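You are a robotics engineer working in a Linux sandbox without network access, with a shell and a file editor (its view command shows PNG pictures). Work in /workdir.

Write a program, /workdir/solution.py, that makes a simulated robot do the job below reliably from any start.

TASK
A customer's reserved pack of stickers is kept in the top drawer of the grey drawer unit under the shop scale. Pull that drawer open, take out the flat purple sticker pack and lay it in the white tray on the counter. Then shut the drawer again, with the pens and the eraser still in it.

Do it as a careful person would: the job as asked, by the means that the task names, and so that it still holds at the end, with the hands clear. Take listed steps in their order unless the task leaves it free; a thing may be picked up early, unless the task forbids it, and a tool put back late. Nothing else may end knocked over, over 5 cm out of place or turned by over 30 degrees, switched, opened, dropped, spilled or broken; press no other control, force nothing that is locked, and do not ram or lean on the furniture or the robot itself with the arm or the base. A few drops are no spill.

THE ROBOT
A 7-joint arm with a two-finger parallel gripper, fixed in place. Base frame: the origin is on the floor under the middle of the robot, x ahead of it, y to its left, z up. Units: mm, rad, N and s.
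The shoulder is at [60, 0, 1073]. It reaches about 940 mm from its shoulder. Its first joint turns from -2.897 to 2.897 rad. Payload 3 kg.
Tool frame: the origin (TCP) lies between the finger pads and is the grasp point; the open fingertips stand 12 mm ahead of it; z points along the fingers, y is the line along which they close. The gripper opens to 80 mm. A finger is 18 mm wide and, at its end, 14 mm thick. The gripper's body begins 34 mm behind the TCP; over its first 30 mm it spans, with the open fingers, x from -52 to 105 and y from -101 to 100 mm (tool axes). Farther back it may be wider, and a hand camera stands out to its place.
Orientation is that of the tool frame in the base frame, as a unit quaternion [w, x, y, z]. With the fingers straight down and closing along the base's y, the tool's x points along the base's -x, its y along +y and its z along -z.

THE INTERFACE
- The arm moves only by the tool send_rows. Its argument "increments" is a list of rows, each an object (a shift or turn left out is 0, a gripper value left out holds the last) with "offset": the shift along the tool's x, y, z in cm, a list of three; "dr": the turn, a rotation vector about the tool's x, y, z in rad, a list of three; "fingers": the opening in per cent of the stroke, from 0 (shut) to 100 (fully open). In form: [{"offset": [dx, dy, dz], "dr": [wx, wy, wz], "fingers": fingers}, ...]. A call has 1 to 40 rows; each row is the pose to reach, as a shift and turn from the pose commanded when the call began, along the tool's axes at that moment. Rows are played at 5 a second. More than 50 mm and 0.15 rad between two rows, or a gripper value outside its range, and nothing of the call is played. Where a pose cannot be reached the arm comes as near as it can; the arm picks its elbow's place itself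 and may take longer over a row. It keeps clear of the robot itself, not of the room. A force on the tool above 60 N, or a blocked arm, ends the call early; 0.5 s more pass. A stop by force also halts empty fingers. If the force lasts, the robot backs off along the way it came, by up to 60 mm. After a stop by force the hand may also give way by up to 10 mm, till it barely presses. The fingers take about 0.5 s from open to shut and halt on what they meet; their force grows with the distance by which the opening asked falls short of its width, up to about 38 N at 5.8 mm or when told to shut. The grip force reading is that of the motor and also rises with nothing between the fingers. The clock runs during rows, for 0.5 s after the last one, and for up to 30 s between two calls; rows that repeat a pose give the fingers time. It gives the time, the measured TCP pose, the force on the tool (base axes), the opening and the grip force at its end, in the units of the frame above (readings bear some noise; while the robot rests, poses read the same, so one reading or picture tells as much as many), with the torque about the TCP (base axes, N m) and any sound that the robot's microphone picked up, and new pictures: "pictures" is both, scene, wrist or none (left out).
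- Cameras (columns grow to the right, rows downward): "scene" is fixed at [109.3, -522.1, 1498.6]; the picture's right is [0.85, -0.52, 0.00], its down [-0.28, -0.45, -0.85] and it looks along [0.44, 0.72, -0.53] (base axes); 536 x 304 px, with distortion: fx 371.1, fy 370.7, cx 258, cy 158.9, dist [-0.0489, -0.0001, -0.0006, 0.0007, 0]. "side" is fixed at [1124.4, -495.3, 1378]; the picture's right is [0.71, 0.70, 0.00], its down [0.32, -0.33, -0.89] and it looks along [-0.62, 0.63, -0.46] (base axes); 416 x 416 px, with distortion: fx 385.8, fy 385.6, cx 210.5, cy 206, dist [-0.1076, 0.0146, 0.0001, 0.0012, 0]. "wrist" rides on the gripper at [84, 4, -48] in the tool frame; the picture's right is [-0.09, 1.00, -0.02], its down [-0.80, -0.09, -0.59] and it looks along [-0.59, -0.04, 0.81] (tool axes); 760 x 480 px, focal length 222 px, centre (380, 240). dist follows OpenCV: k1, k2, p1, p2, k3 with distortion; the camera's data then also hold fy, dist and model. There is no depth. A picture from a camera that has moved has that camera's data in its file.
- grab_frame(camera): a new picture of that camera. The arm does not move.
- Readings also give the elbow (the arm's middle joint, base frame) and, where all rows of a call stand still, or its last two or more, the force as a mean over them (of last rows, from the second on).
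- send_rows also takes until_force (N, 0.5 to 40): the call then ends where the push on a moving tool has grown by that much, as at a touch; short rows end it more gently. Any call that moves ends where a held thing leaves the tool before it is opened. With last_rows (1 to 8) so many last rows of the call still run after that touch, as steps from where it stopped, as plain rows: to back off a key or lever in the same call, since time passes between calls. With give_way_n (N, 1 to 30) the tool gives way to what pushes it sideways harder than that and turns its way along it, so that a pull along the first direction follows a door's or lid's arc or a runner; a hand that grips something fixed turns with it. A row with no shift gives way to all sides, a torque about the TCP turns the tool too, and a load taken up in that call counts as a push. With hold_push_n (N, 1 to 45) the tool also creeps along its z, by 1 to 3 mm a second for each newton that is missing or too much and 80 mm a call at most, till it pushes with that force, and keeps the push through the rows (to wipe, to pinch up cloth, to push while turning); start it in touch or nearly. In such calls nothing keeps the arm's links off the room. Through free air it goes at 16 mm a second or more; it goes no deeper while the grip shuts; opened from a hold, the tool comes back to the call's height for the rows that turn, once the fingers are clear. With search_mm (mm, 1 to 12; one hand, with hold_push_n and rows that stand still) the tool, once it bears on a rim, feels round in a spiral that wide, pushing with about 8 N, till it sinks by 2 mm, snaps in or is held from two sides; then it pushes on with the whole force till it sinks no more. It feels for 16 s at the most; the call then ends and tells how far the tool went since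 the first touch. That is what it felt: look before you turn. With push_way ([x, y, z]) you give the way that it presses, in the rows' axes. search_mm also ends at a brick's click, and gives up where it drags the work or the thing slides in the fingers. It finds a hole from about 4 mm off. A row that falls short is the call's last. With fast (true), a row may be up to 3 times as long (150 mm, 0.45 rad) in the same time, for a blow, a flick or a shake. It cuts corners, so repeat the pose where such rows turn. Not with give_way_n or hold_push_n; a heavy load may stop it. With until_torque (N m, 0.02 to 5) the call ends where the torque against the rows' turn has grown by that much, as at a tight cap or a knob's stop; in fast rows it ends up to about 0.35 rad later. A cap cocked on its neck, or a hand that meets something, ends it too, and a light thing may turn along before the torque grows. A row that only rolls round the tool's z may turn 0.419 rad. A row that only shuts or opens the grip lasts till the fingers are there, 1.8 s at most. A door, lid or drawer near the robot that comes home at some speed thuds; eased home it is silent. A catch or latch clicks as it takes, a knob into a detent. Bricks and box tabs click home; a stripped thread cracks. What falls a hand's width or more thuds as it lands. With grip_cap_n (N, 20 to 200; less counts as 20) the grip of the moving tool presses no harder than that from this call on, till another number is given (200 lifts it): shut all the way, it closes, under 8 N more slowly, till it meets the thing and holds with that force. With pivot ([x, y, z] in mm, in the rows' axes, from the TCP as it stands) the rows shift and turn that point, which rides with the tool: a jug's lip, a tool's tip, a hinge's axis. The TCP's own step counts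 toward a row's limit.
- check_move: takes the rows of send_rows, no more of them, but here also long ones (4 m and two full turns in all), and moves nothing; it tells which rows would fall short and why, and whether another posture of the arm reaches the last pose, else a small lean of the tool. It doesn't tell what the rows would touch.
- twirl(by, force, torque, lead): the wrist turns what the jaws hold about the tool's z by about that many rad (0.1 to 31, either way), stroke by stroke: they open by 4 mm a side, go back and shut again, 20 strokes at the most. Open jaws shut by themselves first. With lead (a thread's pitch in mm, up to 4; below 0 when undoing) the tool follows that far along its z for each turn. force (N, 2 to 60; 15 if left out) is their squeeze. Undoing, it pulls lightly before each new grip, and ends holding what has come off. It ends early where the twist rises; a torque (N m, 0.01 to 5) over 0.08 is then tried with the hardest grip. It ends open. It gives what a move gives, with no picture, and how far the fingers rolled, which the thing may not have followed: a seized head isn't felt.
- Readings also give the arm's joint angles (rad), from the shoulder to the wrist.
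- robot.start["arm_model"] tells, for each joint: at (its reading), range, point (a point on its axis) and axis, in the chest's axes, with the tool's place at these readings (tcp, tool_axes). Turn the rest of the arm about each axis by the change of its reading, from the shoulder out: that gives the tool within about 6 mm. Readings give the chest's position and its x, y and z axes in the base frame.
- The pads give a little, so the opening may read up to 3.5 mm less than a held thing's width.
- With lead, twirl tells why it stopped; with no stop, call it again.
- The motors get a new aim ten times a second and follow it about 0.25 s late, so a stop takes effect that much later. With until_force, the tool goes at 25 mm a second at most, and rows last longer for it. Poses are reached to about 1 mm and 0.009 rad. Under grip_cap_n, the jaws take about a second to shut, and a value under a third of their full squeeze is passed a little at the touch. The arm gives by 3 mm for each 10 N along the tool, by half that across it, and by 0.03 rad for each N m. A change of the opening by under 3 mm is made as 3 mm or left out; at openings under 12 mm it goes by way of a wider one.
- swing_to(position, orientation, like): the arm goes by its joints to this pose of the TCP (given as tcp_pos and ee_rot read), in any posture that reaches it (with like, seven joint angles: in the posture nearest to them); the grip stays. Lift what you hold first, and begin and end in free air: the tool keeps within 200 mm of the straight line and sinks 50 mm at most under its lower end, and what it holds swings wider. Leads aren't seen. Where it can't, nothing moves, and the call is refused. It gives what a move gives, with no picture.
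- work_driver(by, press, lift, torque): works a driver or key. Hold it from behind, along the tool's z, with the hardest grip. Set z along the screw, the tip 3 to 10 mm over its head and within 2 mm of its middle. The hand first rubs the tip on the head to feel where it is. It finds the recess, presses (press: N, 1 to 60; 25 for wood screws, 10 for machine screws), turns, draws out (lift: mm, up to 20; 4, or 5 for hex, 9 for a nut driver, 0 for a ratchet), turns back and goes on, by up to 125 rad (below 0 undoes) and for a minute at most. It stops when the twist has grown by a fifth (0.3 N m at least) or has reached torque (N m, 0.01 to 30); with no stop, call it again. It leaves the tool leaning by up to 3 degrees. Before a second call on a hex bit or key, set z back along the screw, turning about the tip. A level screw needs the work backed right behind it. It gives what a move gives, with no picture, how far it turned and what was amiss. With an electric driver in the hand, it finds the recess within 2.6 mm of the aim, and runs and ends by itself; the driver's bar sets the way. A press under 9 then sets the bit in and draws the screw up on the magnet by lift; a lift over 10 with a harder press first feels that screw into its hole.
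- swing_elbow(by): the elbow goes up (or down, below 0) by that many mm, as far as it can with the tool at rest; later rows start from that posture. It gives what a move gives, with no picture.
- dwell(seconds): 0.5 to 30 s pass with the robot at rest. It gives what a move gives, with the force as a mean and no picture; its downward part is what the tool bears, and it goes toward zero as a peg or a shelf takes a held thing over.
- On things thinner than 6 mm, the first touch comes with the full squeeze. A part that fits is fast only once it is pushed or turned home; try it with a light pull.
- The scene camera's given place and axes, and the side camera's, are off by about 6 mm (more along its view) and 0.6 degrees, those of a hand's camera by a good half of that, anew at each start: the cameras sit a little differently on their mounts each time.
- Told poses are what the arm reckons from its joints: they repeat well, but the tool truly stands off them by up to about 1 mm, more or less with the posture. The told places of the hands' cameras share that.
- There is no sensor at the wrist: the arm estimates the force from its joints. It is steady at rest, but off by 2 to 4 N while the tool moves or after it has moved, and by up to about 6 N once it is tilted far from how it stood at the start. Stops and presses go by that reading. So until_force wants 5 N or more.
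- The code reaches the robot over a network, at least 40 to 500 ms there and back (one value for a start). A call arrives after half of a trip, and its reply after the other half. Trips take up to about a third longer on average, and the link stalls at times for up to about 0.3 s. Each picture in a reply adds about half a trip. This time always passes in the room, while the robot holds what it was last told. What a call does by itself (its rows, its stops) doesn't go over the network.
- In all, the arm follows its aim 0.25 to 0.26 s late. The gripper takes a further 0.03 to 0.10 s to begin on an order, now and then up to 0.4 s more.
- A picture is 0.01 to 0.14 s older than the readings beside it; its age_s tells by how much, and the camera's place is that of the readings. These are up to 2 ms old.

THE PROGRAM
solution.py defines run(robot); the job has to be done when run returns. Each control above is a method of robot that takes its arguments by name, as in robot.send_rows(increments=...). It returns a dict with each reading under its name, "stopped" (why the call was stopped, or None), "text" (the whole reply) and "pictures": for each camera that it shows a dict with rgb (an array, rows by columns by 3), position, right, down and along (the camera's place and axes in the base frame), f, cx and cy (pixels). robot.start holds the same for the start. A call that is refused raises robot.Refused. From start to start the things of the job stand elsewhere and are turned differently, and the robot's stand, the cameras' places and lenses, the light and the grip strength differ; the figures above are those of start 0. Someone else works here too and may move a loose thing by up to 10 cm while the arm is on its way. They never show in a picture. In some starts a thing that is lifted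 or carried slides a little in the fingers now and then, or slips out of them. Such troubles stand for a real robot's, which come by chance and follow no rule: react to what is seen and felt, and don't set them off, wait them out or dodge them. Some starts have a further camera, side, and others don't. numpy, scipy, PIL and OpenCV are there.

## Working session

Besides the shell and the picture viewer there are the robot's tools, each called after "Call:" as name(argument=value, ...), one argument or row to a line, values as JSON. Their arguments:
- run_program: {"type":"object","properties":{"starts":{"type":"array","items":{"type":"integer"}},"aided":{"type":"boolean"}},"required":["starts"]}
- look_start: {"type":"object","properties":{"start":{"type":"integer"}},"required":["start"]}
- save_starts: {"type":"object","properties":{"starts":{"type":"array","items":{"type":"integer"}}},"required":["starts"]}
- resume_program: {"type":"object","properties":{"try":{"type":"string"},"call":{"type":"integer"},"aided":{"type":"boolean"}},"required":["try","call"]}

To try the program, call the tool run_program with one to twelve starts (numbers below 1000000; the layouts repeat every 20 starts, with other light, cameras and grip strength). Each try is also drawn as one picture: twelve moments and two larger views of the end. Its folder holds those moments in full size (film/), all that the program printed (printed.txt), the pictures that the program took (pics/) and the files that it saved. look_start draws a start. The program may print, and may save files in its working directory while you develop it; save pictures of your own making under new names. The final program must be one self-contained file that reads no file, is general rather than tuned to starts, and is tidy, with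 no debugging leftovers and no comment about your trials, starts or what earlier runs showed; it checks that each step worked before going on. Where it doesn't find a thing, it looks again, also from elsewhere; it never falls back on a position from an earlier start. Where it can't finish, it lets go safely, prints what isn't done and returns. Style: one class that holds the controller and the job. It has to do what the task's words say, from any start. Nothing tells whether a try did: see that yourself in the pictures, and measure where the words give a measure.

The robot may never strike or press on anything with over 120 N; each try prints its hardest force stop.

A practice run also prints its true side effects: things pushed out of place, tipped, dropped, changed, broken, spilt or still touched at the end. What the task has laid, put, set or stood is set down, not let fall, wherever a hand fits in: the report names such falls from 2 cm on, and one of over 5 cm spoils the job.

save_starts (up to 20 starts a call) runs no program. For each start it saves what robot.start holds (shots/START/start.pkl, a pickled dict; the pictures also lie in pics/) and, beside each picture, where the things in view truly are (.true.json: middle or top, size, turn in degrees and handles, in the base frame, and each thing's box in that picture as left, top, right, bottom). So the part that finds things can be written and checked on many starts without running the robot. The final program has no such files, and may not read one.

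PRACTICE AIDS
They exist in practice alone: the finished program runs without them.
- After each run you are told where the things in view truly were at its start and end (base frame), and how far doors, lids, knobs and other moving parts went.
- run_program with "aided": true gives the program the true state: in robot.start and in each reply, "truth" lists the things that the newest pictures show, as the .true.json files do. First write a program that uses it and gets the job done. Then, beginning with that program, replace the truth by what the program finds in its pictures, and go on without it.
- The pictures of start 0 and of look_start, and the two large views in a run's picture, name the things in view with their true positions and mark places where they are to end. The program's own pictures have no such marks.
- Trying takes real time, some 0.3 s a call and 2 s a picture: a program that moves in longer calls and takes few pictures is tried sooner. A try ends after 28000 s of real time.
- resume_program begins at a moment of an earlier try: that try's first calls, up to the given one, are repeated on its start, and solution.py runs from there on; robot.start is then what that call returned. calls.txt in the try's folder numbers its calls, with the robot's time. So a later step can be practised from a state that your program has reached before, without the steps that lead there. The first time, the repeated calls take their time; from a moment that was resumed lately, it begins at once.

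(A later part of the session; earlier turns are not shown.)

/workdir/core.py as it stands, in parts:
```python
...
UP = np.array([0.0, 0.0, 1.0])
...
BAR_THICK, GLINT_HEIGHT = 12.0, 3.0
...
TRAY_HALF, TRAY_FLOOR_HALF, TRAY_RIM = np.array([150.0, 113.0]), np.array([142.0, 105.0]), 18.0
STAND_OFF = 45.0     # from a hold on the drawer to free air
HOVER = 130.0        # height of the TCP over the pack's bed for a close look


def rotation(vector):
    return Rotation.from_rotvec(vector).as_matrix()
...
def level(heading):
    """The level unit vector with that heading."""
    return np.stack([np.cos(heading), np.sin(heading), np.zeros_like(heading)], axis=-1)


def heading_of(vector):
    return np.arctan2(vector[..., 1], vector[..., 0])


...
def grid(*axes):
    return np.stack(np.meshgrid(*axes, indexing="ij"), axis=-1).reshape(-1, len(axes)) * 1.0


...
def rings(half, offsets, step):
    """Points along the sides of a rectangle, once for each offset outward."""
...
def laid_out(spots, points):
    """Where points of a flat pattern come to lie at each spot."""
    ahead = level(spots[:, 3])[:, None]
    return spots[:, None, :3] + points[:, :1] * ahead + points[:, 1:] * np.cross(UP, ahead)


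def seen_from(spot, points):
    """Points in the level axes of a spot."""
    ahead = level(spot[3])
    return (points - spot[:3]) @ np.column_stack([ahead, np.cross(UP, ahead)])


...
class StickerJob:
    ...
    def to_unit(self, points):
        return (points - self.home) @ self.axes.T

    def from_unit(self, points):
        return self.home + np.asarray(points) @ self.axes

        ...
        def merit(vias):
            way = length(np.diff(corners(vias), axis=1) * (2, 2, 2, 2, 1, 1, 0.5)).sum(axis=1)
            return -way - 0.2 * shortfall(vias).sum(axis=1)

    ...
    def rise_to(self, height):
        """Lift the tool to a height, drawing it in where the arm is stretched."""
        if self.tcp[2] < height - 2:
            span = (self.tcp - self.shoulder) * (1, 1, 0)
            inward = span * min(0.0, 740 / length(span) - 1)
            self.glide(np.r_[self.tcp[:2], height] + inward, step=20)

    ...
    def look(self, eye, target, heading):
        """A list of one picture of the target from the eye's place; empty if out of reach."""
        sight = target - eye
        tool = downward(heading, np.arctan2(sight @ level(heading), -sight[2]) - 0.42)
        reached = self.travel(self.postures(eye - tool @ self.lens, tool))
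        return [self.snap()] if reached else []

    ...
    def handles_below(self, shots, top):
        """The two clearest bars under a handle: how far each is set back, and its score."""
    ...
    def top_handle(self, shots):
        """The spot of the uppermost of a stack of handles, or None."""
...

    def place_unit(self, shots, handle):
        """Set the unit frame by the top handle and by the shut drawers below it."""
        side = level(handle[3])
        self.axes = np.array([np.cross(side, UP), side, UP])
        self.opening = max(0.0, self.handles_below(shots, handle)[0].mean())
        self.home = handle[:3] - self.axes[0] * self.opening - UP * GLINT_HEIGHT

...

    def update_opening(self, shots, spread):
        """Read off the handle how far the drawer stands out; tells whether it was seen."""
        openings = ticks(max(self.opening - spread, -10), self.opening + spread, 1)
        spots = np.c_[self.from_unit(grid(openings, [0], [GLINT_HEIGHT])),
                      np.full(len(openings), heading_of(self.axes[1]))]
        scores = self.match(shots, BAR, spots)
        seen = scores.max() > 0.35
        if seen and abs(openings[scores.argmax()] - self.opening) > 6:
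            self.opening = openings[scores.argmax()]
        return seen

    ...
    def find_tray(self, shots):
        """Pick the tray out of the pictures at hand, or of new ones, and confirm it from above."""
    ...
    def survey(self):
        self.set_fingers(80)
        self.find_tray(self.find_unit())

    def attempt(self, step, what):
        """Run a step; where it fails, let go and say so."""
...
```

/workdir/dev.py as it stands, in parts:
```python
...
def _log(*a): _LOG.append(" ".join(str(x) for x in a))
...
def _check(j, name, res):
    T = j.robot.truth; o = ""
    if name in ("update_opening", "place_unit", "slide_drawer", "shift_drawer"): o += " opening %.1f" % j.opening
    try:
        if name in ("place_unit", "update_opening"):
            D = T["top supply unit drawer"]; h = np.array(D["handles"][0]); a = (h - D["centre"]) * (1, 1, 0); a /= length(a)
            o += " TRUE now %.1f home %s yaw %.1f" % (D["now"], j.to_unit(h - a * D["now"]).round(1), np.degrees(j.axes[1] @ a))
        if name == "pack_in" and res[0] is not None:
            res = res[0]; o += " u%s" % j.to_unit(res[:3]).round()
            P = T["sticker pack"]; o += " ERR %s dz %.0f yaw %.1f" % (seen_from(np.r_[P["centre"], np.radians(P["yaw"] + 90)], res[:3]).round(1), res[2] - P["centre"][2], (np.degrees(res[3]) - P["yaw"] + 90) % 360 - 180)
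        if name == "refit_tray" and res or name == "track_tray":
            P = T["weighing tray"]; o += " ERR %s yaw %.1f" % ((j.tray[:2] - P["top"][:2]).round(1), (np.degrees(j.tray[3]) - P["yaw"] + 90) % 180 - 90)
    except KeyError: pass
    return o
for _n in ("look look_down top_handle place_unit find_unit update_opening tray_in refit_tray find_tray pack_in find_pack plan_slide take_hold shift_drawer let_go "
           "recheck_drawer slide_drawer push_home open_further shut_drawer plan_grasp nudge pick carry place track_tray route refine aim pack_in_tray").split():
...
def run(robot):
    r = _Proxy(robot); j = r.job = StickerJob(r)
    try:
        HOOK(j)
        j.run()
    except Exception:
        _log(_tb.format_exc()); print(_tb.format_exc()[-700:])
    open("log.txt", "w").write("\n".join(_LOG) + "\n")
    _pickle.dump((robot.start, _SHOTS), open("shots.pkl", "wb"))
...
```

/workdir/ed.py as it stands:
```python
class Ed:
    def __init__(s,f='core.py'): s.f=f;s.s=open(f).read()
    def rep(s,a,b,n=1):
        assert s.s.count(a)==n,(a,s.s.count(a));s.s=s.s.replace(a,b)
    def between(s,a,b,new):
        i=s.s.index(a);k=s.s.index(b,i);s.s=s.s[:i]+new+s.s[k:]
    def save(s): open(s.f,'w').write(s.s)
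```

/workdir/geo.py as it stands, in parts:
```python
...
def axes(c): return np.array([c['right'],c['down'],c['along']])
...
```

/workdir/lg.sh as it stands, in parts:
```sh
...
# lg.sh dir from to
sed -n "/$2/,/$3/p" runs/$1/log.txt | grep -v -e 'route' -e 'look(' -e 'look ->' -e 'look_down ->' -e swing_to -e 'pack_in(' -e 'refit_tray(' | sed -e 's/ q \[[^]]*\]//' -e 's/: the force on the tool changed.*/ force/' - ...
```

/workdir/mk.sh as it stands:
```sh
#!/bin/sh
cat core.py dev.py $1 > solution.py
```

Call:
run_program(
  starts=[112,113,114,115,116,117,118,119],
)

```text
start 112: the program ran to its end; ended at 167 s after 70 calls; force stops 0; side effects: none; picture: runs/018_start112/film.png
truly, at the start (base frame, mm): top supply unit drawer middle [617.0, 674.0, 770.0], slid to 0.0 (shut 0.0, open 475.0); weighing tray top [255.0, 587.0, 894.0], turned 154.0 degrees
truly, at the end (base frame, mm): top supply unit drawer middle [617.0, 674.0, 770.0], slid to 0.0 (shut 0.0, open 475.0); sticker pack middle [247.0, 576.0, 902.0], turned -115.0 degrees; weighing tray top [255.0, 587.0, 894.0], turned 154.0 degrees; shop scale tare button middle [767.0, 625.0, 955.0], slid to -0.0 (shut 0.0, open 2.0); shop scale middle [705.0, 768.0, 1101.0], turned 1.0 degrees; weighing tray middle [255.0, 587.0, 900.0], turned 154.0 degrees
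truly, parts that move: top supply unit drawer slides from 0 (shut) to 475 (open) mm: 0 at the start, 0 to 444.9 on the way, 0 at the end; shop scale tare button slides from 0 (shut) to 2 (open) mm: -0 at the start, -0 to -0 on the way, -0 at the end; second supply unit drawer slides from 0 (shut) to 475 (open) mm: 0 at the start, 0 to 0 on the way, 0 at the end; third supply unit drawer slides from 0 (shut) to 475 (open) mm: 0 at the start, 0 to 0 on the way, 0 at the end

start 113: the program ran to its end; ended at 155 s after 73 calls; force stops 0; side effects: none; picture: runs/018_start113/film.png
truly, at the start (base frame, mm): top supply unit drawer middle [465.0, 776.0, 786.0], slid to 88.2 (shut 0.0, open 475.0); sticker pack middle [439.0, 797.0, 774.0], turned 104.0 degrees; weighing tray top [104.0, 788.0, 910.0], turned 23.0 degrees; weighing tray middle [104.0, 788.0, 916.0], turned 23.0 degrees
truly, at the end (base frame, mm): top supply unit drawer middle [470.0, 864.0, 786.0], slid to 0.0 (shut 0.0, open 475.0); sticker pack middle [117.0, 770.0, 918.0], turned 114.0 degrees; weighing tray top [104.0, 789.0, 910.0], turned 23.0 degrees; shop scale tare button middle [592.0, 786.0, 971.0], slid to -0.0 (shut 0.0, open 2.0); shop scale middle [560.0, 938.0, 1117.0], turned -11.0 degrees
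truly, parts that move: top supply unit drawer slides from 0 (shut) to 475 (open) mm: 88.2 at the start, -0 to 428.5 on the way, 0 at the end; shop scale tare button slides from 0 (shut) to 2 (open) mm: -0 at the start, -0 to -0 on the way, -0 at the end; second supply unit drawer slides from 0 (shut) to 475 (open) mm: 0 at the start, 0 to 0 on the way, 0 at the end; third supply unit drawer slides from 0 (shut) to 475 (open) mm: 0 at the start, 0 to 0 on the way, 0 at the end

start 114: the program ran to its end; ended at 159 s after 71 calls; force stops 0; side effects: none; picture: runs/018_start114/film.png
truly, at the start (base frame, mm): top supply unit drawer middle [968.0, 95.0, 772.0], slid to 91.7 (shut 0.0, open 475.0); sticker pack middle [882.0, 58.0, 761.0], turned -11.0 degrees; weighing tray top [615.0, 508.0, 896.0], turned -153.0 degrees
truly, at the end (base frame, mm): top supply unit drawer middle [1040.0, 152.0, 772.0], slid to 0.0 (shut 0.0, open 475.0); sticker pack middle [614.0, 516.0, 904.0], turned 118.0 degrees; weighing tray top [615.0, 508.0, 896.0], turned -153.0 degrees; shop scale tare button middle [1087.0, 25.0, 958.0], slid to -0.0 (shut 0.0, open 2.0)
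truly, parts that move: top supply unit drawer slides from 0 (shut) to 475 (open) mm: 91.7 at the start, 0 to 451.7 on the way, 0 at the end; shop scale tare button slides from 0 (shut) to 2 (open) mm: -0 at the start, -0 to -0 on the way, -0 at the end; second supply unit drawer slides from 0 (shut) to 475 (open) mm: 0 at the start, 0 to 0 on the way, 0 at the end; supply cupboard door turns from 0 (shut) to 108 (open) degrees: 0 at the start, 0 to 0 on the way, 0 at the end; third supply unit drawer slides from 0 (shut) to 475 (open) mm: 0 at the start, 0 to 0 on the way, 0 at the end

start 115: the program ran to its end; ended at 161 s after 69 calls; force stops 0; side effects: none; picture: runs/018_start115/film.png
truly, at the start (base frame, mm): top supply unit drawer middle [377.0, 860.0, 785.0], slid to 0.0 (shut 0.0, open 475.0); weighing tray top [-48.0, 697.0, 909.0], turned 3.0 degrees
truly, at the end (base frame, mm): top supply unit drawer middle [377.0, 860.0, 785.0], slid to 0.0 (shut 0.0, open 475.0); sticker pack middle [-51.0, 704.0, 917.0], turned -87.0 degrees; weighing tray top [-48.0, 697.0, 909.0], turned 3.0 degrees; shop scale tare button middle [468.0, 798.0, 970.0], slid to -0.0 (shut 0.0, open 2.0); shop scale middle [450.0, 953.0, 1116.0], turned -16.0 degrees
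truly, parts that move: top supply unit drawer slides from 0 (shut) to 475 (open) mm: 0 at the start, 0 to 386.8 on the way, 0 at the end; shop scale tare button slides from 0 (shut) to 2 (open) mm: -0 at the start, -0 to -0 on the way, -0 at the end; second supply unit drawer slides from 0 (shut) to 475 (open) mm: 0 at the start, 0 to 0 on the way, 0 at the end; third supply unit drawer slides from 0 (shut) to 475 (open) mm: 0 at the start, 0 to 0 on the way, 0 at the end

start 116: the program ran to its end; ended at 218 s after 83 calls; force stops 0; side effects: none; picture: runs/018_start116/film.png
truly, at the start (base frame, mm): top supply unit drawer middle [511.0, 614.0, 774.0], slid to 43.0 (shut 0.0, open 475.0); sticker pack middle [556.0, 559.0, 762.0], turned -31.0 degrees; weighing tray top [47.0, 550.0, 898.0], turned -160.0 degrees
truly, at the end (base frame, mm): top supply unit drawer middle [510.0, 657.0, 774.0], slid to 0.0 (shut 0.0, open 475.0); sticker pack middle [46.0, 554.0, 906.0], turned 110.0 degrees; weighing tray top [47.0, 550.0, 898.0], turned -160.0 degrees; shop scale tare button middle [719.0, 682.0, 959.0], slid to -0.0 (shut 0.0, open 2.0); shop scale middle [576.0, 745.0, 1105.0], turned 44.0 degrees
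truly, parts that move: top supply unit drawer slides from 0 (shut) to 475 (open) mm: 43 at the start, -0 to 450.1 on the way, 0 at the end; shop scale tare button slides from 0 (shut) to 2 (open) mm: -0 at the start, -0 to -0 on the way, -0 at the end; second supply unit drawer slides from 0 (shut) to 475 (open) mm: 0 at the start, 0 to 0 on the way, 0 at the end; third supply unit drawer slides from 0 (shut) to 475 (open) mm: 0 at the start, 0 to 0 on the way, 0 at the end

start 117: the program ran to its end; ended at 155 s after 72 calls; force stops 0; side effects: none; picture: runs/018_start117/film.png
truly, at the start (base frame, mm): top supply unit drawer middle [526.0, 796.0, 775.0], slid to 50.6 (shut 0.0, open 475.0); weighing tray top [122.0, 790.0, 899.0], turned 84.0 degrees
truly, at the end (base frame, mm): top supply unit drawer middle [528.0, 847.0, 775.0], slid to 0.1 (shut 0.0, open 475.0); sticker pack middle [137.0, 791.0, 907.0], turned -6.0 degrees; weighing tray top [122.0, 790.0, 899.0], turned 84.0 degrees; shop scale tare button middle [706.0, 816.0, 960.0], slid to -0.0 (shut 0.0, open 2.0)
truly, parts that move: top supply unit drawer slides from 0 (shut) to 475 (open) mm: 50.6 at the start, 0.1 to 445.9 on the way, 0.1 at the end; shop scale tare button slides from 0 (shut) to 2 (open) mm: -0 at the start, -0 to -0 on the way, -0 at the end; second supply unit drawer slides from 0 (shut) to 475 (open) mm: 0 at the start, 0 to 0 on the way, 0 at the end; third supply unit drawer slides from 0 (shut) to 475 (open) mm: 0 at the start, 0 to 0 on the way, 0 at the end

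start 118: the program ran to its end; ended at 180 s after 71 calls; force stops 0; side effects: none; picture: runs/018_start118/film.png
truly, at the start (base frame, mm): top supply unit drawer middle [572.0, 736.0, 770.0], slid to 40.7 (shut 0.0, open 475.0); weighing tray top [112.0, 687.0, 894.0], turned 93.0 degrees
truly, at the end (base frame, mm): top supply unit drawer middle [573.0, 777.0, 770.0], slid to 0.0 (shut 0.0, open 475.0); sticker pack middle [122.0, 685.0, 902.0], turned 5.0 degrees; weighing tray top [112.0, 687.0, 894.0], turned 93.0 degrees; shop scale tare button middle [698.0, 728.0, 955.0], slid to -0.0 (shut 0.0, open 2.0); shop scale middle [653.0, 877.0, 1101.0], turned -6.0 degrees
truly, parts that move: top supply unit drawer slides from 0 (shut) to 475 (open) mm: 40.7 at the start, 0 to 444 on the way, 0 at the end; shop scale tare button slides from 0 (shut) to 2 (open) mm: -0 at the start, -0 to -0 on the way, -0 at the end; second supply unit drawer slides from 0 (shut) to 475 (open) mm: 0 at the start, 0 to 0 on the way, 0 at the end; third supply unit drawer slides from 0 (shut) to 475 (open) mm: 0 at the start, 0 to 0 on the way, 0 at the end

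start 119: the program ran to its end; ended at 165 s after 70 calls; force stops 0; side effects: none; picture: runs/018_start119/film.png
truly, at the start (base frame, mm): top supply unit drawer middle [579.0, 817.0, 779.0], slid to 0.0 (shut 0.0, open 475.0); weighing tray top [291.0, 716.0, 903.0], turned -152.0 degrees
truly, at the end (base frame, mm): top supply unit drawer middle [579.0, 817.0, 779.0], slid to 0.0 (shut 0.0, open 475.0); sticker pack middle [300.0, 704.0, 911.0], turned 119.0 degrees; weighing tray top [291.0, 716.0, 903.0], turned -152.0 degrees; weighing tray middle [291.0, 716.0, 909.0], turned -152.0 degrees; shop scale tare button middle [785.0, 806.0, 964.0], slid to -0.0 (shut 0.0, open 2.0)
truly, parts that move: top supply unit drawer slides from 0 (shut) to 475 (open) mm: 0 at the start, 0 to 445.5 on the way, 0 at the end; shop scale tare button slides from 0 (shut) to 2 (open) mm: -0 at the start, -0 to -0 on the way, -0 at the end; second supply unit drawer slides from 0 (shut) to 475 (open) mm: 0 at the start, 0 to 0 on the way, 0 at the end; third supply unit drawer slides from 0 (shut) to 475 (open) mm: 0 at the start, 0 to 0 on the way, 0 at the end
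```

```bash
cd /workdir && python - <<'E'
from ed import Ed
e=Ed()
e.between("    def place_unit(","    def update_opening(",'''    def place_unit(self, shots):
        """Set the unit frame by the top handle and the shut ones below; tells if they are seen."""
        handle = self.top_handle(shots)
        if handle is None:
            return False
        side = level(handle[3])
        self.axes = np.array([np.cross(side, UP), side, UP])
        self.opening = max(0.0, self.handles_below(shots, handle)[0].mean())
        self.home = handle[:3] - self.axes[0] * self.opening - UP * GLINT_HEIGHT
        return True

    def find_unit(self):
        """Look round for the stack of drawer handles; gives the pictures that show it."""
        self.rise_to(self.shoulder[2] + 120)
        first = heading_of(self.tcp - self.shoulder)
        sense = -1 if first > 0 else 1
        shots = []
        for number, turn in enumerate((0, 0.5, 1, 1.5, 2, -0.5, -1, -1.5, 0.25, 0.75, -0.25)):
            bearing = first + sense * turn
            eye = self.shoulder + level(bearing) * 330 + UP * (150 if number % 2 else 280)
            shots += self.look(eye, eye + level(bearing) * 300 - UP * 480, bearing)
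            if len(shots) >= 3 and self.place_unit(shots[-3:]):
                return shots[-3:]
        raise RuntimeError("the drawer unit was not found")

    def measure_unit(self, distant):
        """Settle the unit frame from ever nearer the top handle; gives the new pictures."""
        away = -np.sign(self.to_unit(self.shoulder)[1])
        close = []
        for out, aside, up in HANDLE_VIEWS:
            close += self.look(self.from_unit([self.opening + out, away * aside, up]),
                               self.from_unit([self.opening, 0, -37]), heading_of(-self.axes[0]))
            if len(close) < 3:
                self.place_unit(distant + close)
            elif self.place_unit(close):
                return close
        raise RuntimeError("the top handle was not seen from close by")

''')
e.rep('''HOVER = 130.0        # height of the TCP over the pack's bed for a close look
''','''HOVER = 130.0        # height of the TCP over the pack's bed for a close look
HANDLE_VIEWS = ((100, 0, 330), (170, 40, 240), (220, 20, 150), (140, 90, 300),    # out, aside, up
                (200, -70, 200), (190, 130, 170), (250, -130, 160), (170, -140, 270))
''')
e.rep('''        self.find_tray(self.find_unit())
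''','''        shots = self.find_unit()
        self.find_tray(shots + self.measure_unit(shots)[:1])
''')
e.save()
E
sed -i 's/place_unit find_unit/place_unit find_unit measure_unit/' dev.py
awk 'length>100{print FILENAME": "FNR": "$0}' core.py
cat > hook4.py <<'E'
def HOOK(j):
    top = j.top_handle; n = [0]
    def f(shots):
        n[0] += 1
        return None if n[0] <= 2 else top(shots)
    j.top_handle = f
    tray = j.tray_in; m = [0]
    def g(shots):
        m[0] += 1
        return [] if m[0] <= 1 else tray(shots)
    j.tray_in = g
    j.run = lambda: j.attempt(j.survey, "x")
E
./mk.sh hook4.py
```

```text
core.py: 87:         points += [grid(long * min(1, a / half[0]), [-b, b]), grid([-a, a], wide * min(1, b / half[1]))]
core.py: 135: TRAY = ("light", rings(TRAY_HALF, [-4, -8, -16, -30], 16), rings(TRAY_HALF, [4, 7, 10, 16], 16), 0.15)
core.py: 660:             near = np.c_[laid_out(rough[None], steps[:, :2])[0], rough[3] + steps[:, 2:].sum(axis=1)]
core.py: 743:                 best = (reached[first], (tcp, tool), starts[order[reached[order] == reached[first]]])
```

Call:
run_program(
  starts=[2,7,10,52,53,55,58,59],
  aided=true,
)

```text
start 2: the program ran to its end; ended at 7 s after 7 calls; force stops 0; side effects: none; picture: runs/019_start2/film.png
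truly, at the start (base frame, mm): top supply unit drawer middle [830.0, -464.0, 773.0], slid to 55.1 (shut 0.0, open 475.0); sticker pack middle [874.0, -605.0, 761.0], turned 12.0 degrees; weighing tray top [760.0, -139.0, 897.0], turned -79.0 degrees
truly, at the end (base frame, mm): top supply unit drawer middle [830.0, -464.0, 773.0], slid to 55.1 (shut 0.0, open 475.0); sticker pack middle [874.0, -605.0, 761.0], turned 12.0 degrees; weighing tray top [760.0, -139.0, 897.0], turned -79.0 degrees
truly, parts that move: top supply unit drawer slides from 0 (shut) to 475 (open) mm: 55.1 at the start, 55.1 to 55.1 on the way, 55.1 at the end
~~~~~~~~~~~~~~^^^^^^^^^^^^
  File "solution.py", line 1239, in g
    txt = " -> " + _short(res) + " (%.1fs)" % (_time.process_time() - t) + _check(self, name, res)
                                                                           ~~~~~~^^^^^^^^^^^^^^^^^
  File "solution.py", line 1250, in _check
    o += " TRUE now %.1f home %s yaw %.1f" % (D["now"], j.to_unit(h - a * D["now"]).round(1), np.degrees(j.axes[1] @ a))
                                                        ~~~~~~~~~^^^^^^^^^^^^^^^^^^
  File "solution.py", line 242, in to_unit
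    return (points - self.home) @ self.axes.T
            ~~~~~~~^~~~~~~~~~~
TypeError: unsupported operand type(s) for -: 'float' and 'NoneType'

start 7: the program ran to its end; ended at 9 s after 8 calls; force stops 0; side effects: none; picture: runs/019_start7/film.png
truly, at the start (base frame, mm): top supply unit drawer middle [829.0, -394.0, 780.0], slid to 0.0 (shut 0.0, open 475.0); weighing tray top [700.0, 34.0, 904.0], turned -99.0 degrees
truly, at the end (base frame, mm): top supply unit drawer middle [829.0, -394.0, 780.0], slid to 0.0 (shut 0.0, open 475.0); weighing tray top [700.0, 34.0, 904.0], turned -99.0 degrees
truly, parts that move: top supply unit drawer slides from 0 (shut) to 475 (open) mm: 0 at the start, 0 to 0 on the way, 0 at the end
~~~~~~~~~~~~~~^^^^^^^^^^^^
  File "solution.py", line 1239, in g
    txt = " -> " + _short(res) + " (%.1fs)" % (_time.process_time() - t) + _check(self, name, res)
                                                                           ~~~~~~^^^^^^^^^^^^^^^^^
  File "solution.py", line 1250, in _check
    o += " TRUE now %.1f home %s yaw %.1f" % (D["now"], j.to_unit(h - a * D["now"]).round(1), np.degrees(j.axes[1] @ a))
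                                                        ~~~~~~~~~^^^^^^^^^^^^^^^^^^
  File "solution.py", line 242, in to_unit
    return (points - self.home) @ self.axes.T
            ~~~~~~~^~~~~~~~~~~
TypeError: unsupported operand type(s) for -: 'float' and 'NoneType'

start 10: the program ran to its end; ended at 11 s after 8 calls; force stops 0; side effects: none; picture: runs/019_start10/film.png
truly, at the start (base frame, mm): top supply unit drawer middle [688.0, 482.0, 779.0], slid to 39.8 (shut 0.0, open 475.0); weighing tray top [281.0, 776.0, 903.0], turned -57.0 degrees; weighing tray middle [281.0, 776.0, 909.0], turned -57.0 degrees
truly, at the end (base frame, mm): top supply unit drawer middle [688.0, 482.0, 779.0], slid to 39.8 (shut 0.0, open 475.0); weighing tray top [281.0, 776.0, 903.0], turned -57.0 degrees
truly, parts that move: top supply unit drawer slides from 0 (shut) to 475 (open) mm: 39.8 at the start, 39.8 to 39.8 on the way, 39.8 at the end
~~~~~~~~~~~~~~^^^^^^^^^^^^
  File "solution.py", line 1239, in g
    txt = " -> " + _short(res) + " (%.1fs)" % (_time.process_time() - t) + _check(self, name, res)
                                                                           ~~~~~~^^^^^^^^^^^^^^^^^
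  File "solution.py", line 1250, in _check
    o += " TRUE now %.1f home %s yaw %.1f" % (D["now"], j.to_unit(h - a * D["now"]).round(1), np.degrees(j.axes[1] @ a))
                                                        ~~~~~~~~~^^^^^^^^^^^^^^^^^^
  File "solution.py", line 242, in to_unit
    return (points - self.home) @ self.axes.T
            ~~~~~~~^~~~~~~~~~~
TypeError: unsupported operand type(s) for -: 'float' and 'NoneType'

start 52: the program ran to its end; ended at 9 s after 8 calls; force stops 0; side effects: none; picture: runs/019_start52/film.png
truly, at the start (base frame, mm): top supply unit drawer middle [617.0, 674.0, 770.0], slid to 0.0 (shut 0.0, open 475.0); weighing tray top [255.0, 587.0, 894.0], turned 154.0 degrees; weighing tray middle [255.0, 587.0, 900.0], turned 154.0 degrees
truly, at the end (base frame, mm): top supply unit drawer middle [617.0, 674.0, 770.0], slid to 0.0 (shut 0.0, open 475.0); weighing tray top [255.0, 587.0, 894.0], turned 154.0 degrees
truly, parts that move: top supply unit drawer slides from 0 (shut) to 475 (open) mm: 0 at the start, 0 to 0 on the way, 0 at the end
~~~~~~~~~~~~~~^^^^^^^^^^^^
  File "solution.py", line 1239, in g
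    txt = " -> " + _short(res) + " (%.1fs)" % (_time.process_time() - t) + _check(self, name, res)
                                                                           ~~~~~~^^^^^^^^^^^^^^^^^
  File "solution.py", line 1250, in _check
    o += " TRUE now %.1f home %s yaw %.1f" % (D["now"], j.to_unit(h - a * D["now"]).round(1), np.degrees(j.axes[1] @ a))
                                                        ~~~~~~~~~^^^^^^^^^^^^^^^^^^
  File "solution.py", line 242, in to_unit
    return (points - self.home) @ self.axes.T
            ~~~~~~~^~~~~~~~~~~
TypeError: unsupported operand type(s) for -: 'float' and 'NoneType'

start 53: the program ran to its end; ended at 7 s after 7 calls; force stops 0; side effects: none; picture: runs/019_start53/film.png
truly, at the start (base frame, mm): top supply unit drawer middle [465.0, 776.0, 786.0], slid to 88.2 (shut 0.0, open 475.0); sticker pack middle [439.0, 797.0, 774.0], turned 104.0 degrees; weighing tray top [104.0, 788.0, 910.0], turned 23.0 degrees
truly, at the end (base frame, mm): top supply unit drawer middle [465.0, 776.0, 786.0], slid to 88.2 (shut 0.0, open 475.0); sticker pack middle [439.0, 797.0, 774.0], turned 104.0 degrees; weighing tray top [104.0, 788.0, 910.0], turned 23.0 degrees
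truly, parts that move: top supply unit drawer slides from 0 (shut) to 475 (open) mm: 88.2 at the start, 88.2 to 88.2 on the way, 88.2 at the end
~~~~~~~~~~~~~~^^^^^^^^^^^^
  File "solution.py", line 1239, in g
    txt = " -> " + _short(res) + " (%.1fs)" % (_time.process_time() - t) + _check(self, name, res)
                                                                           ~~~~~~^^^^^^^^^^^^^^^^^
  File "solution.py", line 1250, in _check
    o += " TRUE now %.1f home %s yaw %.1f" % (D["now"], j.to_unit(h - a * D["now"]).round(1), np.degrees(j.axes[1] @ a))
                                                        ~~~~~~~~~^^^^^^^^^^^^^^^^^^
  File "solution.py", line 242, in to_unit
    return (points - self.home) @ self.axes.T
            ~~~~~~~^~~~~~~~~~~
TypeError: unsupported operand type(s) for -: 'float' and 'NoneType'

start 55: the program ran to its end; ended at 12 s after 14 calls; force stops 0; side effects: none; picture: runs/019_start55/film.png
truly, at the start (base frame, mm): top supply unit drawer middle [377.0, 860.0, 785.0], slid to 0.0 (shut 0.0, open 475.0); weighing tray top [-48.0, 697.0, 909.0], turned 3.0 degrees; weighing tray middle [-48.0, 697.0, 915.0], turned 3.0 degrees
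truly, at the end (base frame, mm): top supply unit drawer middle [377.0, 860.0, 785.0], slid to 0.0 (shut 0.0, open 475.0); weighing tray top [-48.0, 697.0, 909.0], turned 3.0 degrees
truly, parts that move: top supply unit drawer slides from 0 (shut) to 475 (open) mm: 0 at the start, 0 to 0 on the way, 0 at the end
~~~~~~~~~~~~~~^^^^^^^^^^^^
  File "solution.py", line 1239, in g
    txt = " -> " + _short(res) + " (%.1fs)" % (_time.process_time() - t) + _check(self, name, res)
                                                                           ~~~~~~^^^^^^^^^^^^^^^^^
  File "solution.py", line 1250, in _check
    o += " TRUE now %.1f home %s yaw %.1f" % (D["now"], j.to_unit(h - a * D["now"]).round(1), np.degrees(j.axes[1] @ a))
                                                        ~~~~~~~~~^^^^^^^^^^^^^^^^^^
  File "solution.py", line 242, in to_unit
    return (points - self.home) @ self.axes.T
            ~~~~~~~^~~~~~~~~~~
TypeError: unsupported operand type(s) for -: 'float' and 'NoneType'

start 58: the program ran to its end; ended at 6 s after 7 calls; force stops 0; side effects: none; picture: runs/019_start58/film.png
truly, at the start (base frame, mm): top supply unit drawer middle [572.0, 736.0, 770.0], slid to 40.7 (shut 0.0, open 475.0); sticker pack middle [433.0, 659.0, 758.0], turned 44.0 degrees; weighing tray top [112.0, 687.0, 894.0], turned 93.0 degrees
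truly, at the end (base frame, mm): top supply unit drawer middle [572.0, 736.0, 770.0], slid to 40.7 (shut 0.0, open 475.0); weighing tray top [112.0, 687.0, 894.0], turned 93.0 degrees
truly, parts that move: top supply unit drawer slides from 0 (shut) to 475 (open) mm: 40.7 at the start, 40.7 to 40.7 on the way, 40.7 at the end
~~~~~~~~~~~~~~^^^^^^^^^^^^
  File "solution.py", line 1239, in g
    txt = " -> " + _short(res) + " (%.1fs)" % (_time.process_time() - t) + _check(self, name, res)
                                                                           ~~~~~~^^^^^^^^^^^^^^^^^
  File "solution.py", line 1250, in _check
    o += " TRUE now %.1f home %s yaw %.1f" % (D["now"], j.to_unit(h - a * D["now"]).round(1), np.degrees(j.axes[1] @ a))
                                                        ~~~~~~~~~^^^^^^^^^^^^^^^^^^
  File "solution.py", line 242, in to_unit
    return (points - self.home) @ self.axes.T
            ~~~~~~~^~~~~~~~~~~
TypeError: unsupported operand type(s) for -: 'float' and 'NoneType'

start 59: the program ran to its end; ended at 7 s after 7 calls; force stops 0; side effects: none; picture: runs/019_start59/film.png
truly, at the start (base frame, mm): top supply unit drawer middle [579.0, 817.0, 779.0], slid to 0.0 (shut 0.0, open 475.0); weighing tray top [291.0, 716.0, 903.0], turned -152.0 degrees
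truly, at the end (base frame, mm): top supply unit drawer middle [579.0, 817.0, 779.0], slid to 0.0 (shut 0.0, open 475.0); weighing tray top [291.0, 716.0, 903.0], turned -152.0 degrees
truly, parts that move: top supply unit drawer slides from 0 (shut) to 475 (open) mm: 0 at the start, 0 to 0 on the way, 0 at the end
~~~~~~~~~~~~~~^^^^^^^^^^^^
  File "solution.py", line 1239, in g
    txt = " -> " + _short(res) + " (%.1fs)" % (_time.process_time() - t) + _check(self, name, res)
                                                                           ~~~~~~^^^^^^^^^^^^^^^^^
  File "solution.py", line 1250, in _check
    o += " TRUE now %.1f home %s yaw %.1f" % (D["now"], j.to_unit(h - a * D["now"]).round(1), np.degrees(j.axes[1] @ a))
                                                        ~~~~~~~~~^^^^^^^^^^^^^^^^^^
  File "solution.py", line 242, in to_unit
    return (points - self.home) @ self.axes.T
            ~~~~~~~^~~~~~~~~~~
TypeError: unsupported operand type(s) for -: 'float' and 'NoneType'
```

```bash
cd /workdir && sed -i 's/except KeyError: pass/except (KeyError, TypeError): pass/; s/print(_tb.format_exc()\[-700:\])/print(_tb.format_exc()[-200:])/' dev.py && python - <<'E'
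from ed import Ed
e=Ed()
e.rep('''        points += [grid(long * min(1, a / half[0]), [-b, b]), grid([-a, a], wide * min(1, b / half[1]))]
''','''        points += [grid(long * min(1, a / half[0]), [-b, b]),
                   grid([-a, a], wide * min(1, b / half[1]))]
''')
e.rep('''TRAY = ("light", rings(TRAY_HALF, [-4, -8, -16, -30], 16), rings(TRAY_HALF, [4, 7, 10, 16], 16), 0.15)
''','''TRAY = ("light", rings(TRAY_HALF, [-4, -8, -16, -30], 16),
        rings(TRAY_HALF, [4, 7, 10, 16], 16), 0.15)
''')
e.rep('''            near = np.c_[laid_out(rough[None], steps[:, :2])[0], rough[3] + steps[:, 2:].sum(axis=1)]
''','''            near = np.c_[laid_out(rough[None], steps[:, :2])[0],
                         rough[3] + steps[:, 2:].sum(axis=1)]
''')
e.rep('''                best = (reached[first], (tcp, tool), starts[order[reached[order] == reached[first]]])
                best_merit = merit[first]
''','''                as_far = order[reached[order] == reached[first]]
                best, best_merit = (reached[first], (tcp, tool), starts[as_far]), merit[first]
''')
e.save()
E
./mk.sh hook4.py
```

```text
(no output)
```

Call:
run_program(
  starts=[2,7,52,53,55,59],
  aided=true,
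)

```text
start 2: the program ran to its end; ended at 30 s after 24 calls; force stops 0; side effects: none; picture: runs/020_start2/film.png
truly, at the start (base frame, mm): top supply unit drawer middle [830.0, -464.0, 773.0], slid to 55.1 (shut 0.0, open 475.0); sticker pack middle [874.0, -605.0, 761.0], turned 12.0 degrees; weighing tray top [760.0, -139.0, 897.0], turned -79.0 degrees
truly, at the end (base frame, mm): top supply unit drawer middle [830.0, -464.0, 773.0], slid to 55.1 (shut 0.0, open 475.0); sticker pack middle [874.0, -605.0, 761.0], turned 12.0 degrees; weighing tray top [760.0, -139.0, 897.0], turned -79.0 degrees; weighing tray middle [760.0, -139.0, 903.0], turned -79.0 degrees; small notebook pack of five middle [1044.0, -179.0, 939.0], turned -171.0 degrees; small notebook pack of five middle [1047.0, -175.0, 909.0], turned -170.0 degrees
truly, parts that move: top supply unit drawer slides from 0 (shut) to 475 (open) mm: 55.1 at the start, 55.1 to 55.1 on the way, 55.1 at the end; shop scale tare button slides from 0 (shut) to 2 (open) mm: -0 at the start, -0 to -0 on the way, -0 at the end

start 7: the program ran to its end; ended at 49 s after 38 calls; force stops 0; side effects: none; picture: runs/020_start7/film.png
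truly, at the start (base frame, mm): top supply unit drawer middle [829.0, -394.0, 780.0], slid to 0.0 (shut 0.0, open 475.0); weighing tray top [700.0, 34.0, 904.0], turned -99.0 degrees
truly, at the end (base frame, mm): top supply unit drawer middle [829.0, -394.0, 780.0], slid to 0.0 (shut 0.0, open 475.0); weighing tray top [700.0, 34.0, 904.0], turned -99.0 degrees; weighing tray middle [700.0, 34.0, 910.0], turned -99.0 degrees; small notebook pack of five middle [998.0, -111.0, 946.0], turned -169.0 degrees; small notebook pack of five middle [1000.0, -106.0, 916.0], turned -167.0 degrees; tape dispenser middle [1046.0, 150.0, 937.0], turned 151.0 degrees
truly, parts that move: top supply unit drawer slides from 0 (shut) to 475 (open) mm: 0 at the start, 0 to 0 on the way, 0 at the end; shop scale tare button slides from 0 (shut) to 2 (open) mm: -0 at the start, -0 to -0 on the way, -0 at the end

start 52: the program ran to its end; ended at 32 s after 25 calls; force stops 0; side effects: none; picture: runs/020_start52/film.png
truly, at the start (base frame, mm): top supply unit drawer middle [617.0, 674.0, 770.0], slid to 0.0 (shut 0.0, open 475.0); weighing tray top [255.0, 587.0, 894.0], turned 154.0 degrees; weighing tray middle [255.0, 587.0, 900.0], turned 154.0 degrees
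truly, at the end (base frame, mm): top supply unit drawer middle [617.0, 674.0, 770.0], slid to 0.0 (shut 0.0, open 475.0); weighing tray top [255.0, 587.0, 894.0], turned 154.0 degrees; weighing tray middle [255.0, 587.0, 900.0], turned 154.0 degrees; small notebook pack of five middle [362.0, 865.0, 936.0], turned -94.0 degrees; small notebook pack of five middle [358.0, 868.0, 906.0], turned -92.0 degrees; tape dispenser middle [169.0, 888.0, 927.0], turned -90.0 degrees
truly, parts that move: top supply unit drawer slides from 0 (shut) to 475 (open) mm: 0 at the start, 0 to 0 on the way, 0 at the end; shop scale tare button slides from 0 (shut) to 2 (open) mm: -0 at the start, -0 to -0 on the way, -0 at the end

start 53: the program ran to its end; ended at 35 s after 27 calls; force stops 0; side effects: none; picture: runs/020_start53/film.png
truly, at the start (base frame, mm): top supply unit drawer middle [465.0, 776.0, 786.0], slid to 88.2 (shut 0.0, open 475.0); sticker pack middle [439.0, 797.0, 774.0], turned 104.0 degrees; weighing tray top [104.0, 788.0, 910.0], turned 23.0 degrees
truly, at the end (base frame, mm): top supply unit drawer middle [465.0, 776.0, 786.0], slid to 88.2 (shut 0.0, open 475.0); sticker pack middle [439.0, 797.0, 774.0], turned 104.0 degrees; weighing tray top [104.0, 788.0, 910.0], turned 23.0 degrees; weighing tray middle [104.0, 788.0, 916.0], turned 23.0 degrees
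truly, parts that move: top supply unit drawer slides from 0 (shut) to 475 (open) mm: 88.2 at the start, 88.2 to 88.2 on the way, 88.2 at the end; shop scale tare button slides from 0 (shut) to 2 (open) mm: -0 at the start, -0 to -0 on the way, -0 at the end

start 55: the program ran to its end; ended at 33 s after 29 calls; force stops 0; side effects: none; picture: runs/020_start55/film.png
truly, at the start (base frame, mm): top supply unit drawer middle [377.0, 860.0, 785.0], slid to 0.0 (shut 0.0, open 475.0); weighing tray top [-48.0, 697.0, 909.0], turned 3.0 degrees; weighing tray middle [-48.0, 697.0, 915.0], turned 3.0 degrees
truly, at the end (base frame, mm): top supply unit drawer middle [377.0, 860.0, 785.0], slid to 0.0 (shut 0.0, open 475.0); weighing tray top [-48.0, 697.0, 909.0], turned 3.0 degrees; weighing tray middle [-48.0, 697.0, 915.0], turned 3.0 degrees; small notebook pack of five middle [98.0, 1015.0, 951.0], turned -64.0 degrees; small notebook pack of five middle [93.0, 1016.0, 921.0], turned -63.0 degrees
truly, parts that move: top supply unit drawer slides from 0 (shut) to 475 (open) mm: 0 at the start, 0 to 0 on the way, 0 at the end; shop scale tare button slides from 0 (shut) to 2 (open) mm: -0 at the start, -0 to -0 on the way, -0 at the end

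start 59: the program ran to its end; ended at 36 s after 30 calls; force stops 0; side effects: none; picture: runs/020_start59/film.png
truly, at the start (base frame, mm): top supply unit drawer middle [579.0, 817.0, 779.0], slid to 0.0 (shut 0.0, open 475.0); weighing tray top [291.0, 716.0, 903.0], turned -152.0 degrees
truly, at the end (base frame, mm): top supply unit drawer middle [579.0, 817.0, 779.0], slid to 0.0 (shut 0.0, open 475.0); weighing tray top [291.0, 716.0, 903.0], turned -152.0 degrees; weighing tray middle [291.0, 716.0, 909.0], turned -152.0 degrees; small notebook pack of five middle [304.0, 976.0, 945.0], turned -87.0 degrees; small notebook pack of five middle [300.0, 979.0, 915.0], turned -85.0 degrees
truly, parts that move: top supply unit drawer slides from 0 (shut) to 475 (open) mm: 0 at the start, 0 to 0 on the way, 0 at the end; shop scale tare button slides from 0 (shut) to 2 (open) mm: -0 at the start, -0 to -0 on the way, -0 at the end
```

```bash
cd /workdir && for d in runs/020*; do echo $d; grep -e 'place_unit ->' -e 'refit_tray ->' -e 'tray_in ->' -e 'find_unit ->' $d/log.txt | sed -e 's/place_unit -> //' -e 's/([0-9.]*s)//' -e 's/tray_in -> \[\[.*/tray_in/' -e 's/  */ /g' -e 's/False opening 0.0/F/' -e 's/opening.*home//' | tr '\n' ';'; echo; done
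```

```text
runs/020_start2
 True  [-18.2 6.6 -7.5] yaw 0.3;find_unit -> [shot,shot,shot] ; True  [-12. 1.8 2. ] yaw -0.3; True  [-12.7 1.1 -0.1] yaw -0.4; True  [-9.7 -1.1 -0. ] yaw -0.4; tray_in; refit_tray -> True ERR [-5.6 -0.8] yaw 0.7;
runs/020_start52
 True  [ -3.6 -1. -10.6] yaw -0.4;find_unit -> [shot,shot,shot] ; True  [ -7. 1.6 -13.8] yaw 0.4; True  [ -7.2 1.3 -13.2] yaw -0.1; True  [-2.7 -0.8 0.6] yaw 0.6; tray_in; refit_tray -> True ERR [ 0.3 -4.3] yaw 0.1;
runs/020_start53
 F; True  [ 7.2 -1.2 2.8] yaw 0.0;find_unit -> [shot,shot,shot] ; True  [-4.1 -0.9 1.4] yaw 0.2; True  [-4.6 -1. 0.2] yaw 0.2; True  [ 0.1 -0.9 0.3] yaw 0.2; tray_in; refit_tray -> True ERR [ 0.9 -1.8] yaw -1.1;
runs/020_start55
 True  [-5.9 2.4 -3.5] yaw -0.5;find_unit -> [shot,shot,shot] ; True  [-1.9 0.9 1.7] yaw -0.4; True  [-1.8 1.8 1.3] yaw -0.2; True  [-2. -0.1 0.4] yaw -0.2; tray_in; refit_tray -> True ERR [ 0.5 -5. ] yaw 0.0;
runs/020_start59
 F; F; True  [-10.6 9. -2.4] yaw -0.2;find_unit -> [shot,shot,shot] ; True  [-2.9 0.6 7.3] yaw -0.1; True  [-4.2 1.1 2.4] yaw -0.2; True  [-4.5 -0.3 0.4] yaw 0.1; tray_in; refit_tray -> True ERR [ 1. -5.5] yaw -0.3;
runs/020_start7
 F; F; F; F; F; True  [-0.4 5.9 -7.7] yaw -0.1;find_unit -> [shot,shot,shot] ; True  [-2.6 2.9 -2.1] yaw 0.0; True  [-1.1 2.2 1. ] yaw 0.2; True  [-0.9 1.2 1.8] yaw 0.3; tray_in; refit_tray -> True ERR [-2.9 4. ] yaw -0.5;
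```

```bash
cd /workdir && cat > hook5.py <<'E'
def HOOK(j):
    # drops near the tray's rim
    rng = np.random.default_rng(int(abs(j.robot.start["pictures"]["wrist"]["rgb"].astype(int).sum())))
    follow = j.follow; left = [2]
    def f(poses, width=None, **k):
        if j.robot.stack and j.robot.stack[-1] == "carry" and left[0] and width is None:
            left[0] -= 1
            P = (np.abs(seen_from(j.tray, np.array([p for p, _ in poses]))) - TRAY_HALF).max(axis=1)
            n = np.abs(P - (rng.uniform(0, 45) if left[0] else rng.uniform(-45, 0))).argmin()
            follow(poses[:n + 1])
            _log("HOOK drop", j.to_unit(j.tcp).round())
            follow([(j.tcp, j.tool)] * 3, 80)
            return True
        return follow(poses, width, **k)
    j.follow = f
E
./mk.sh hook5.py
```

```text
(no output)
```

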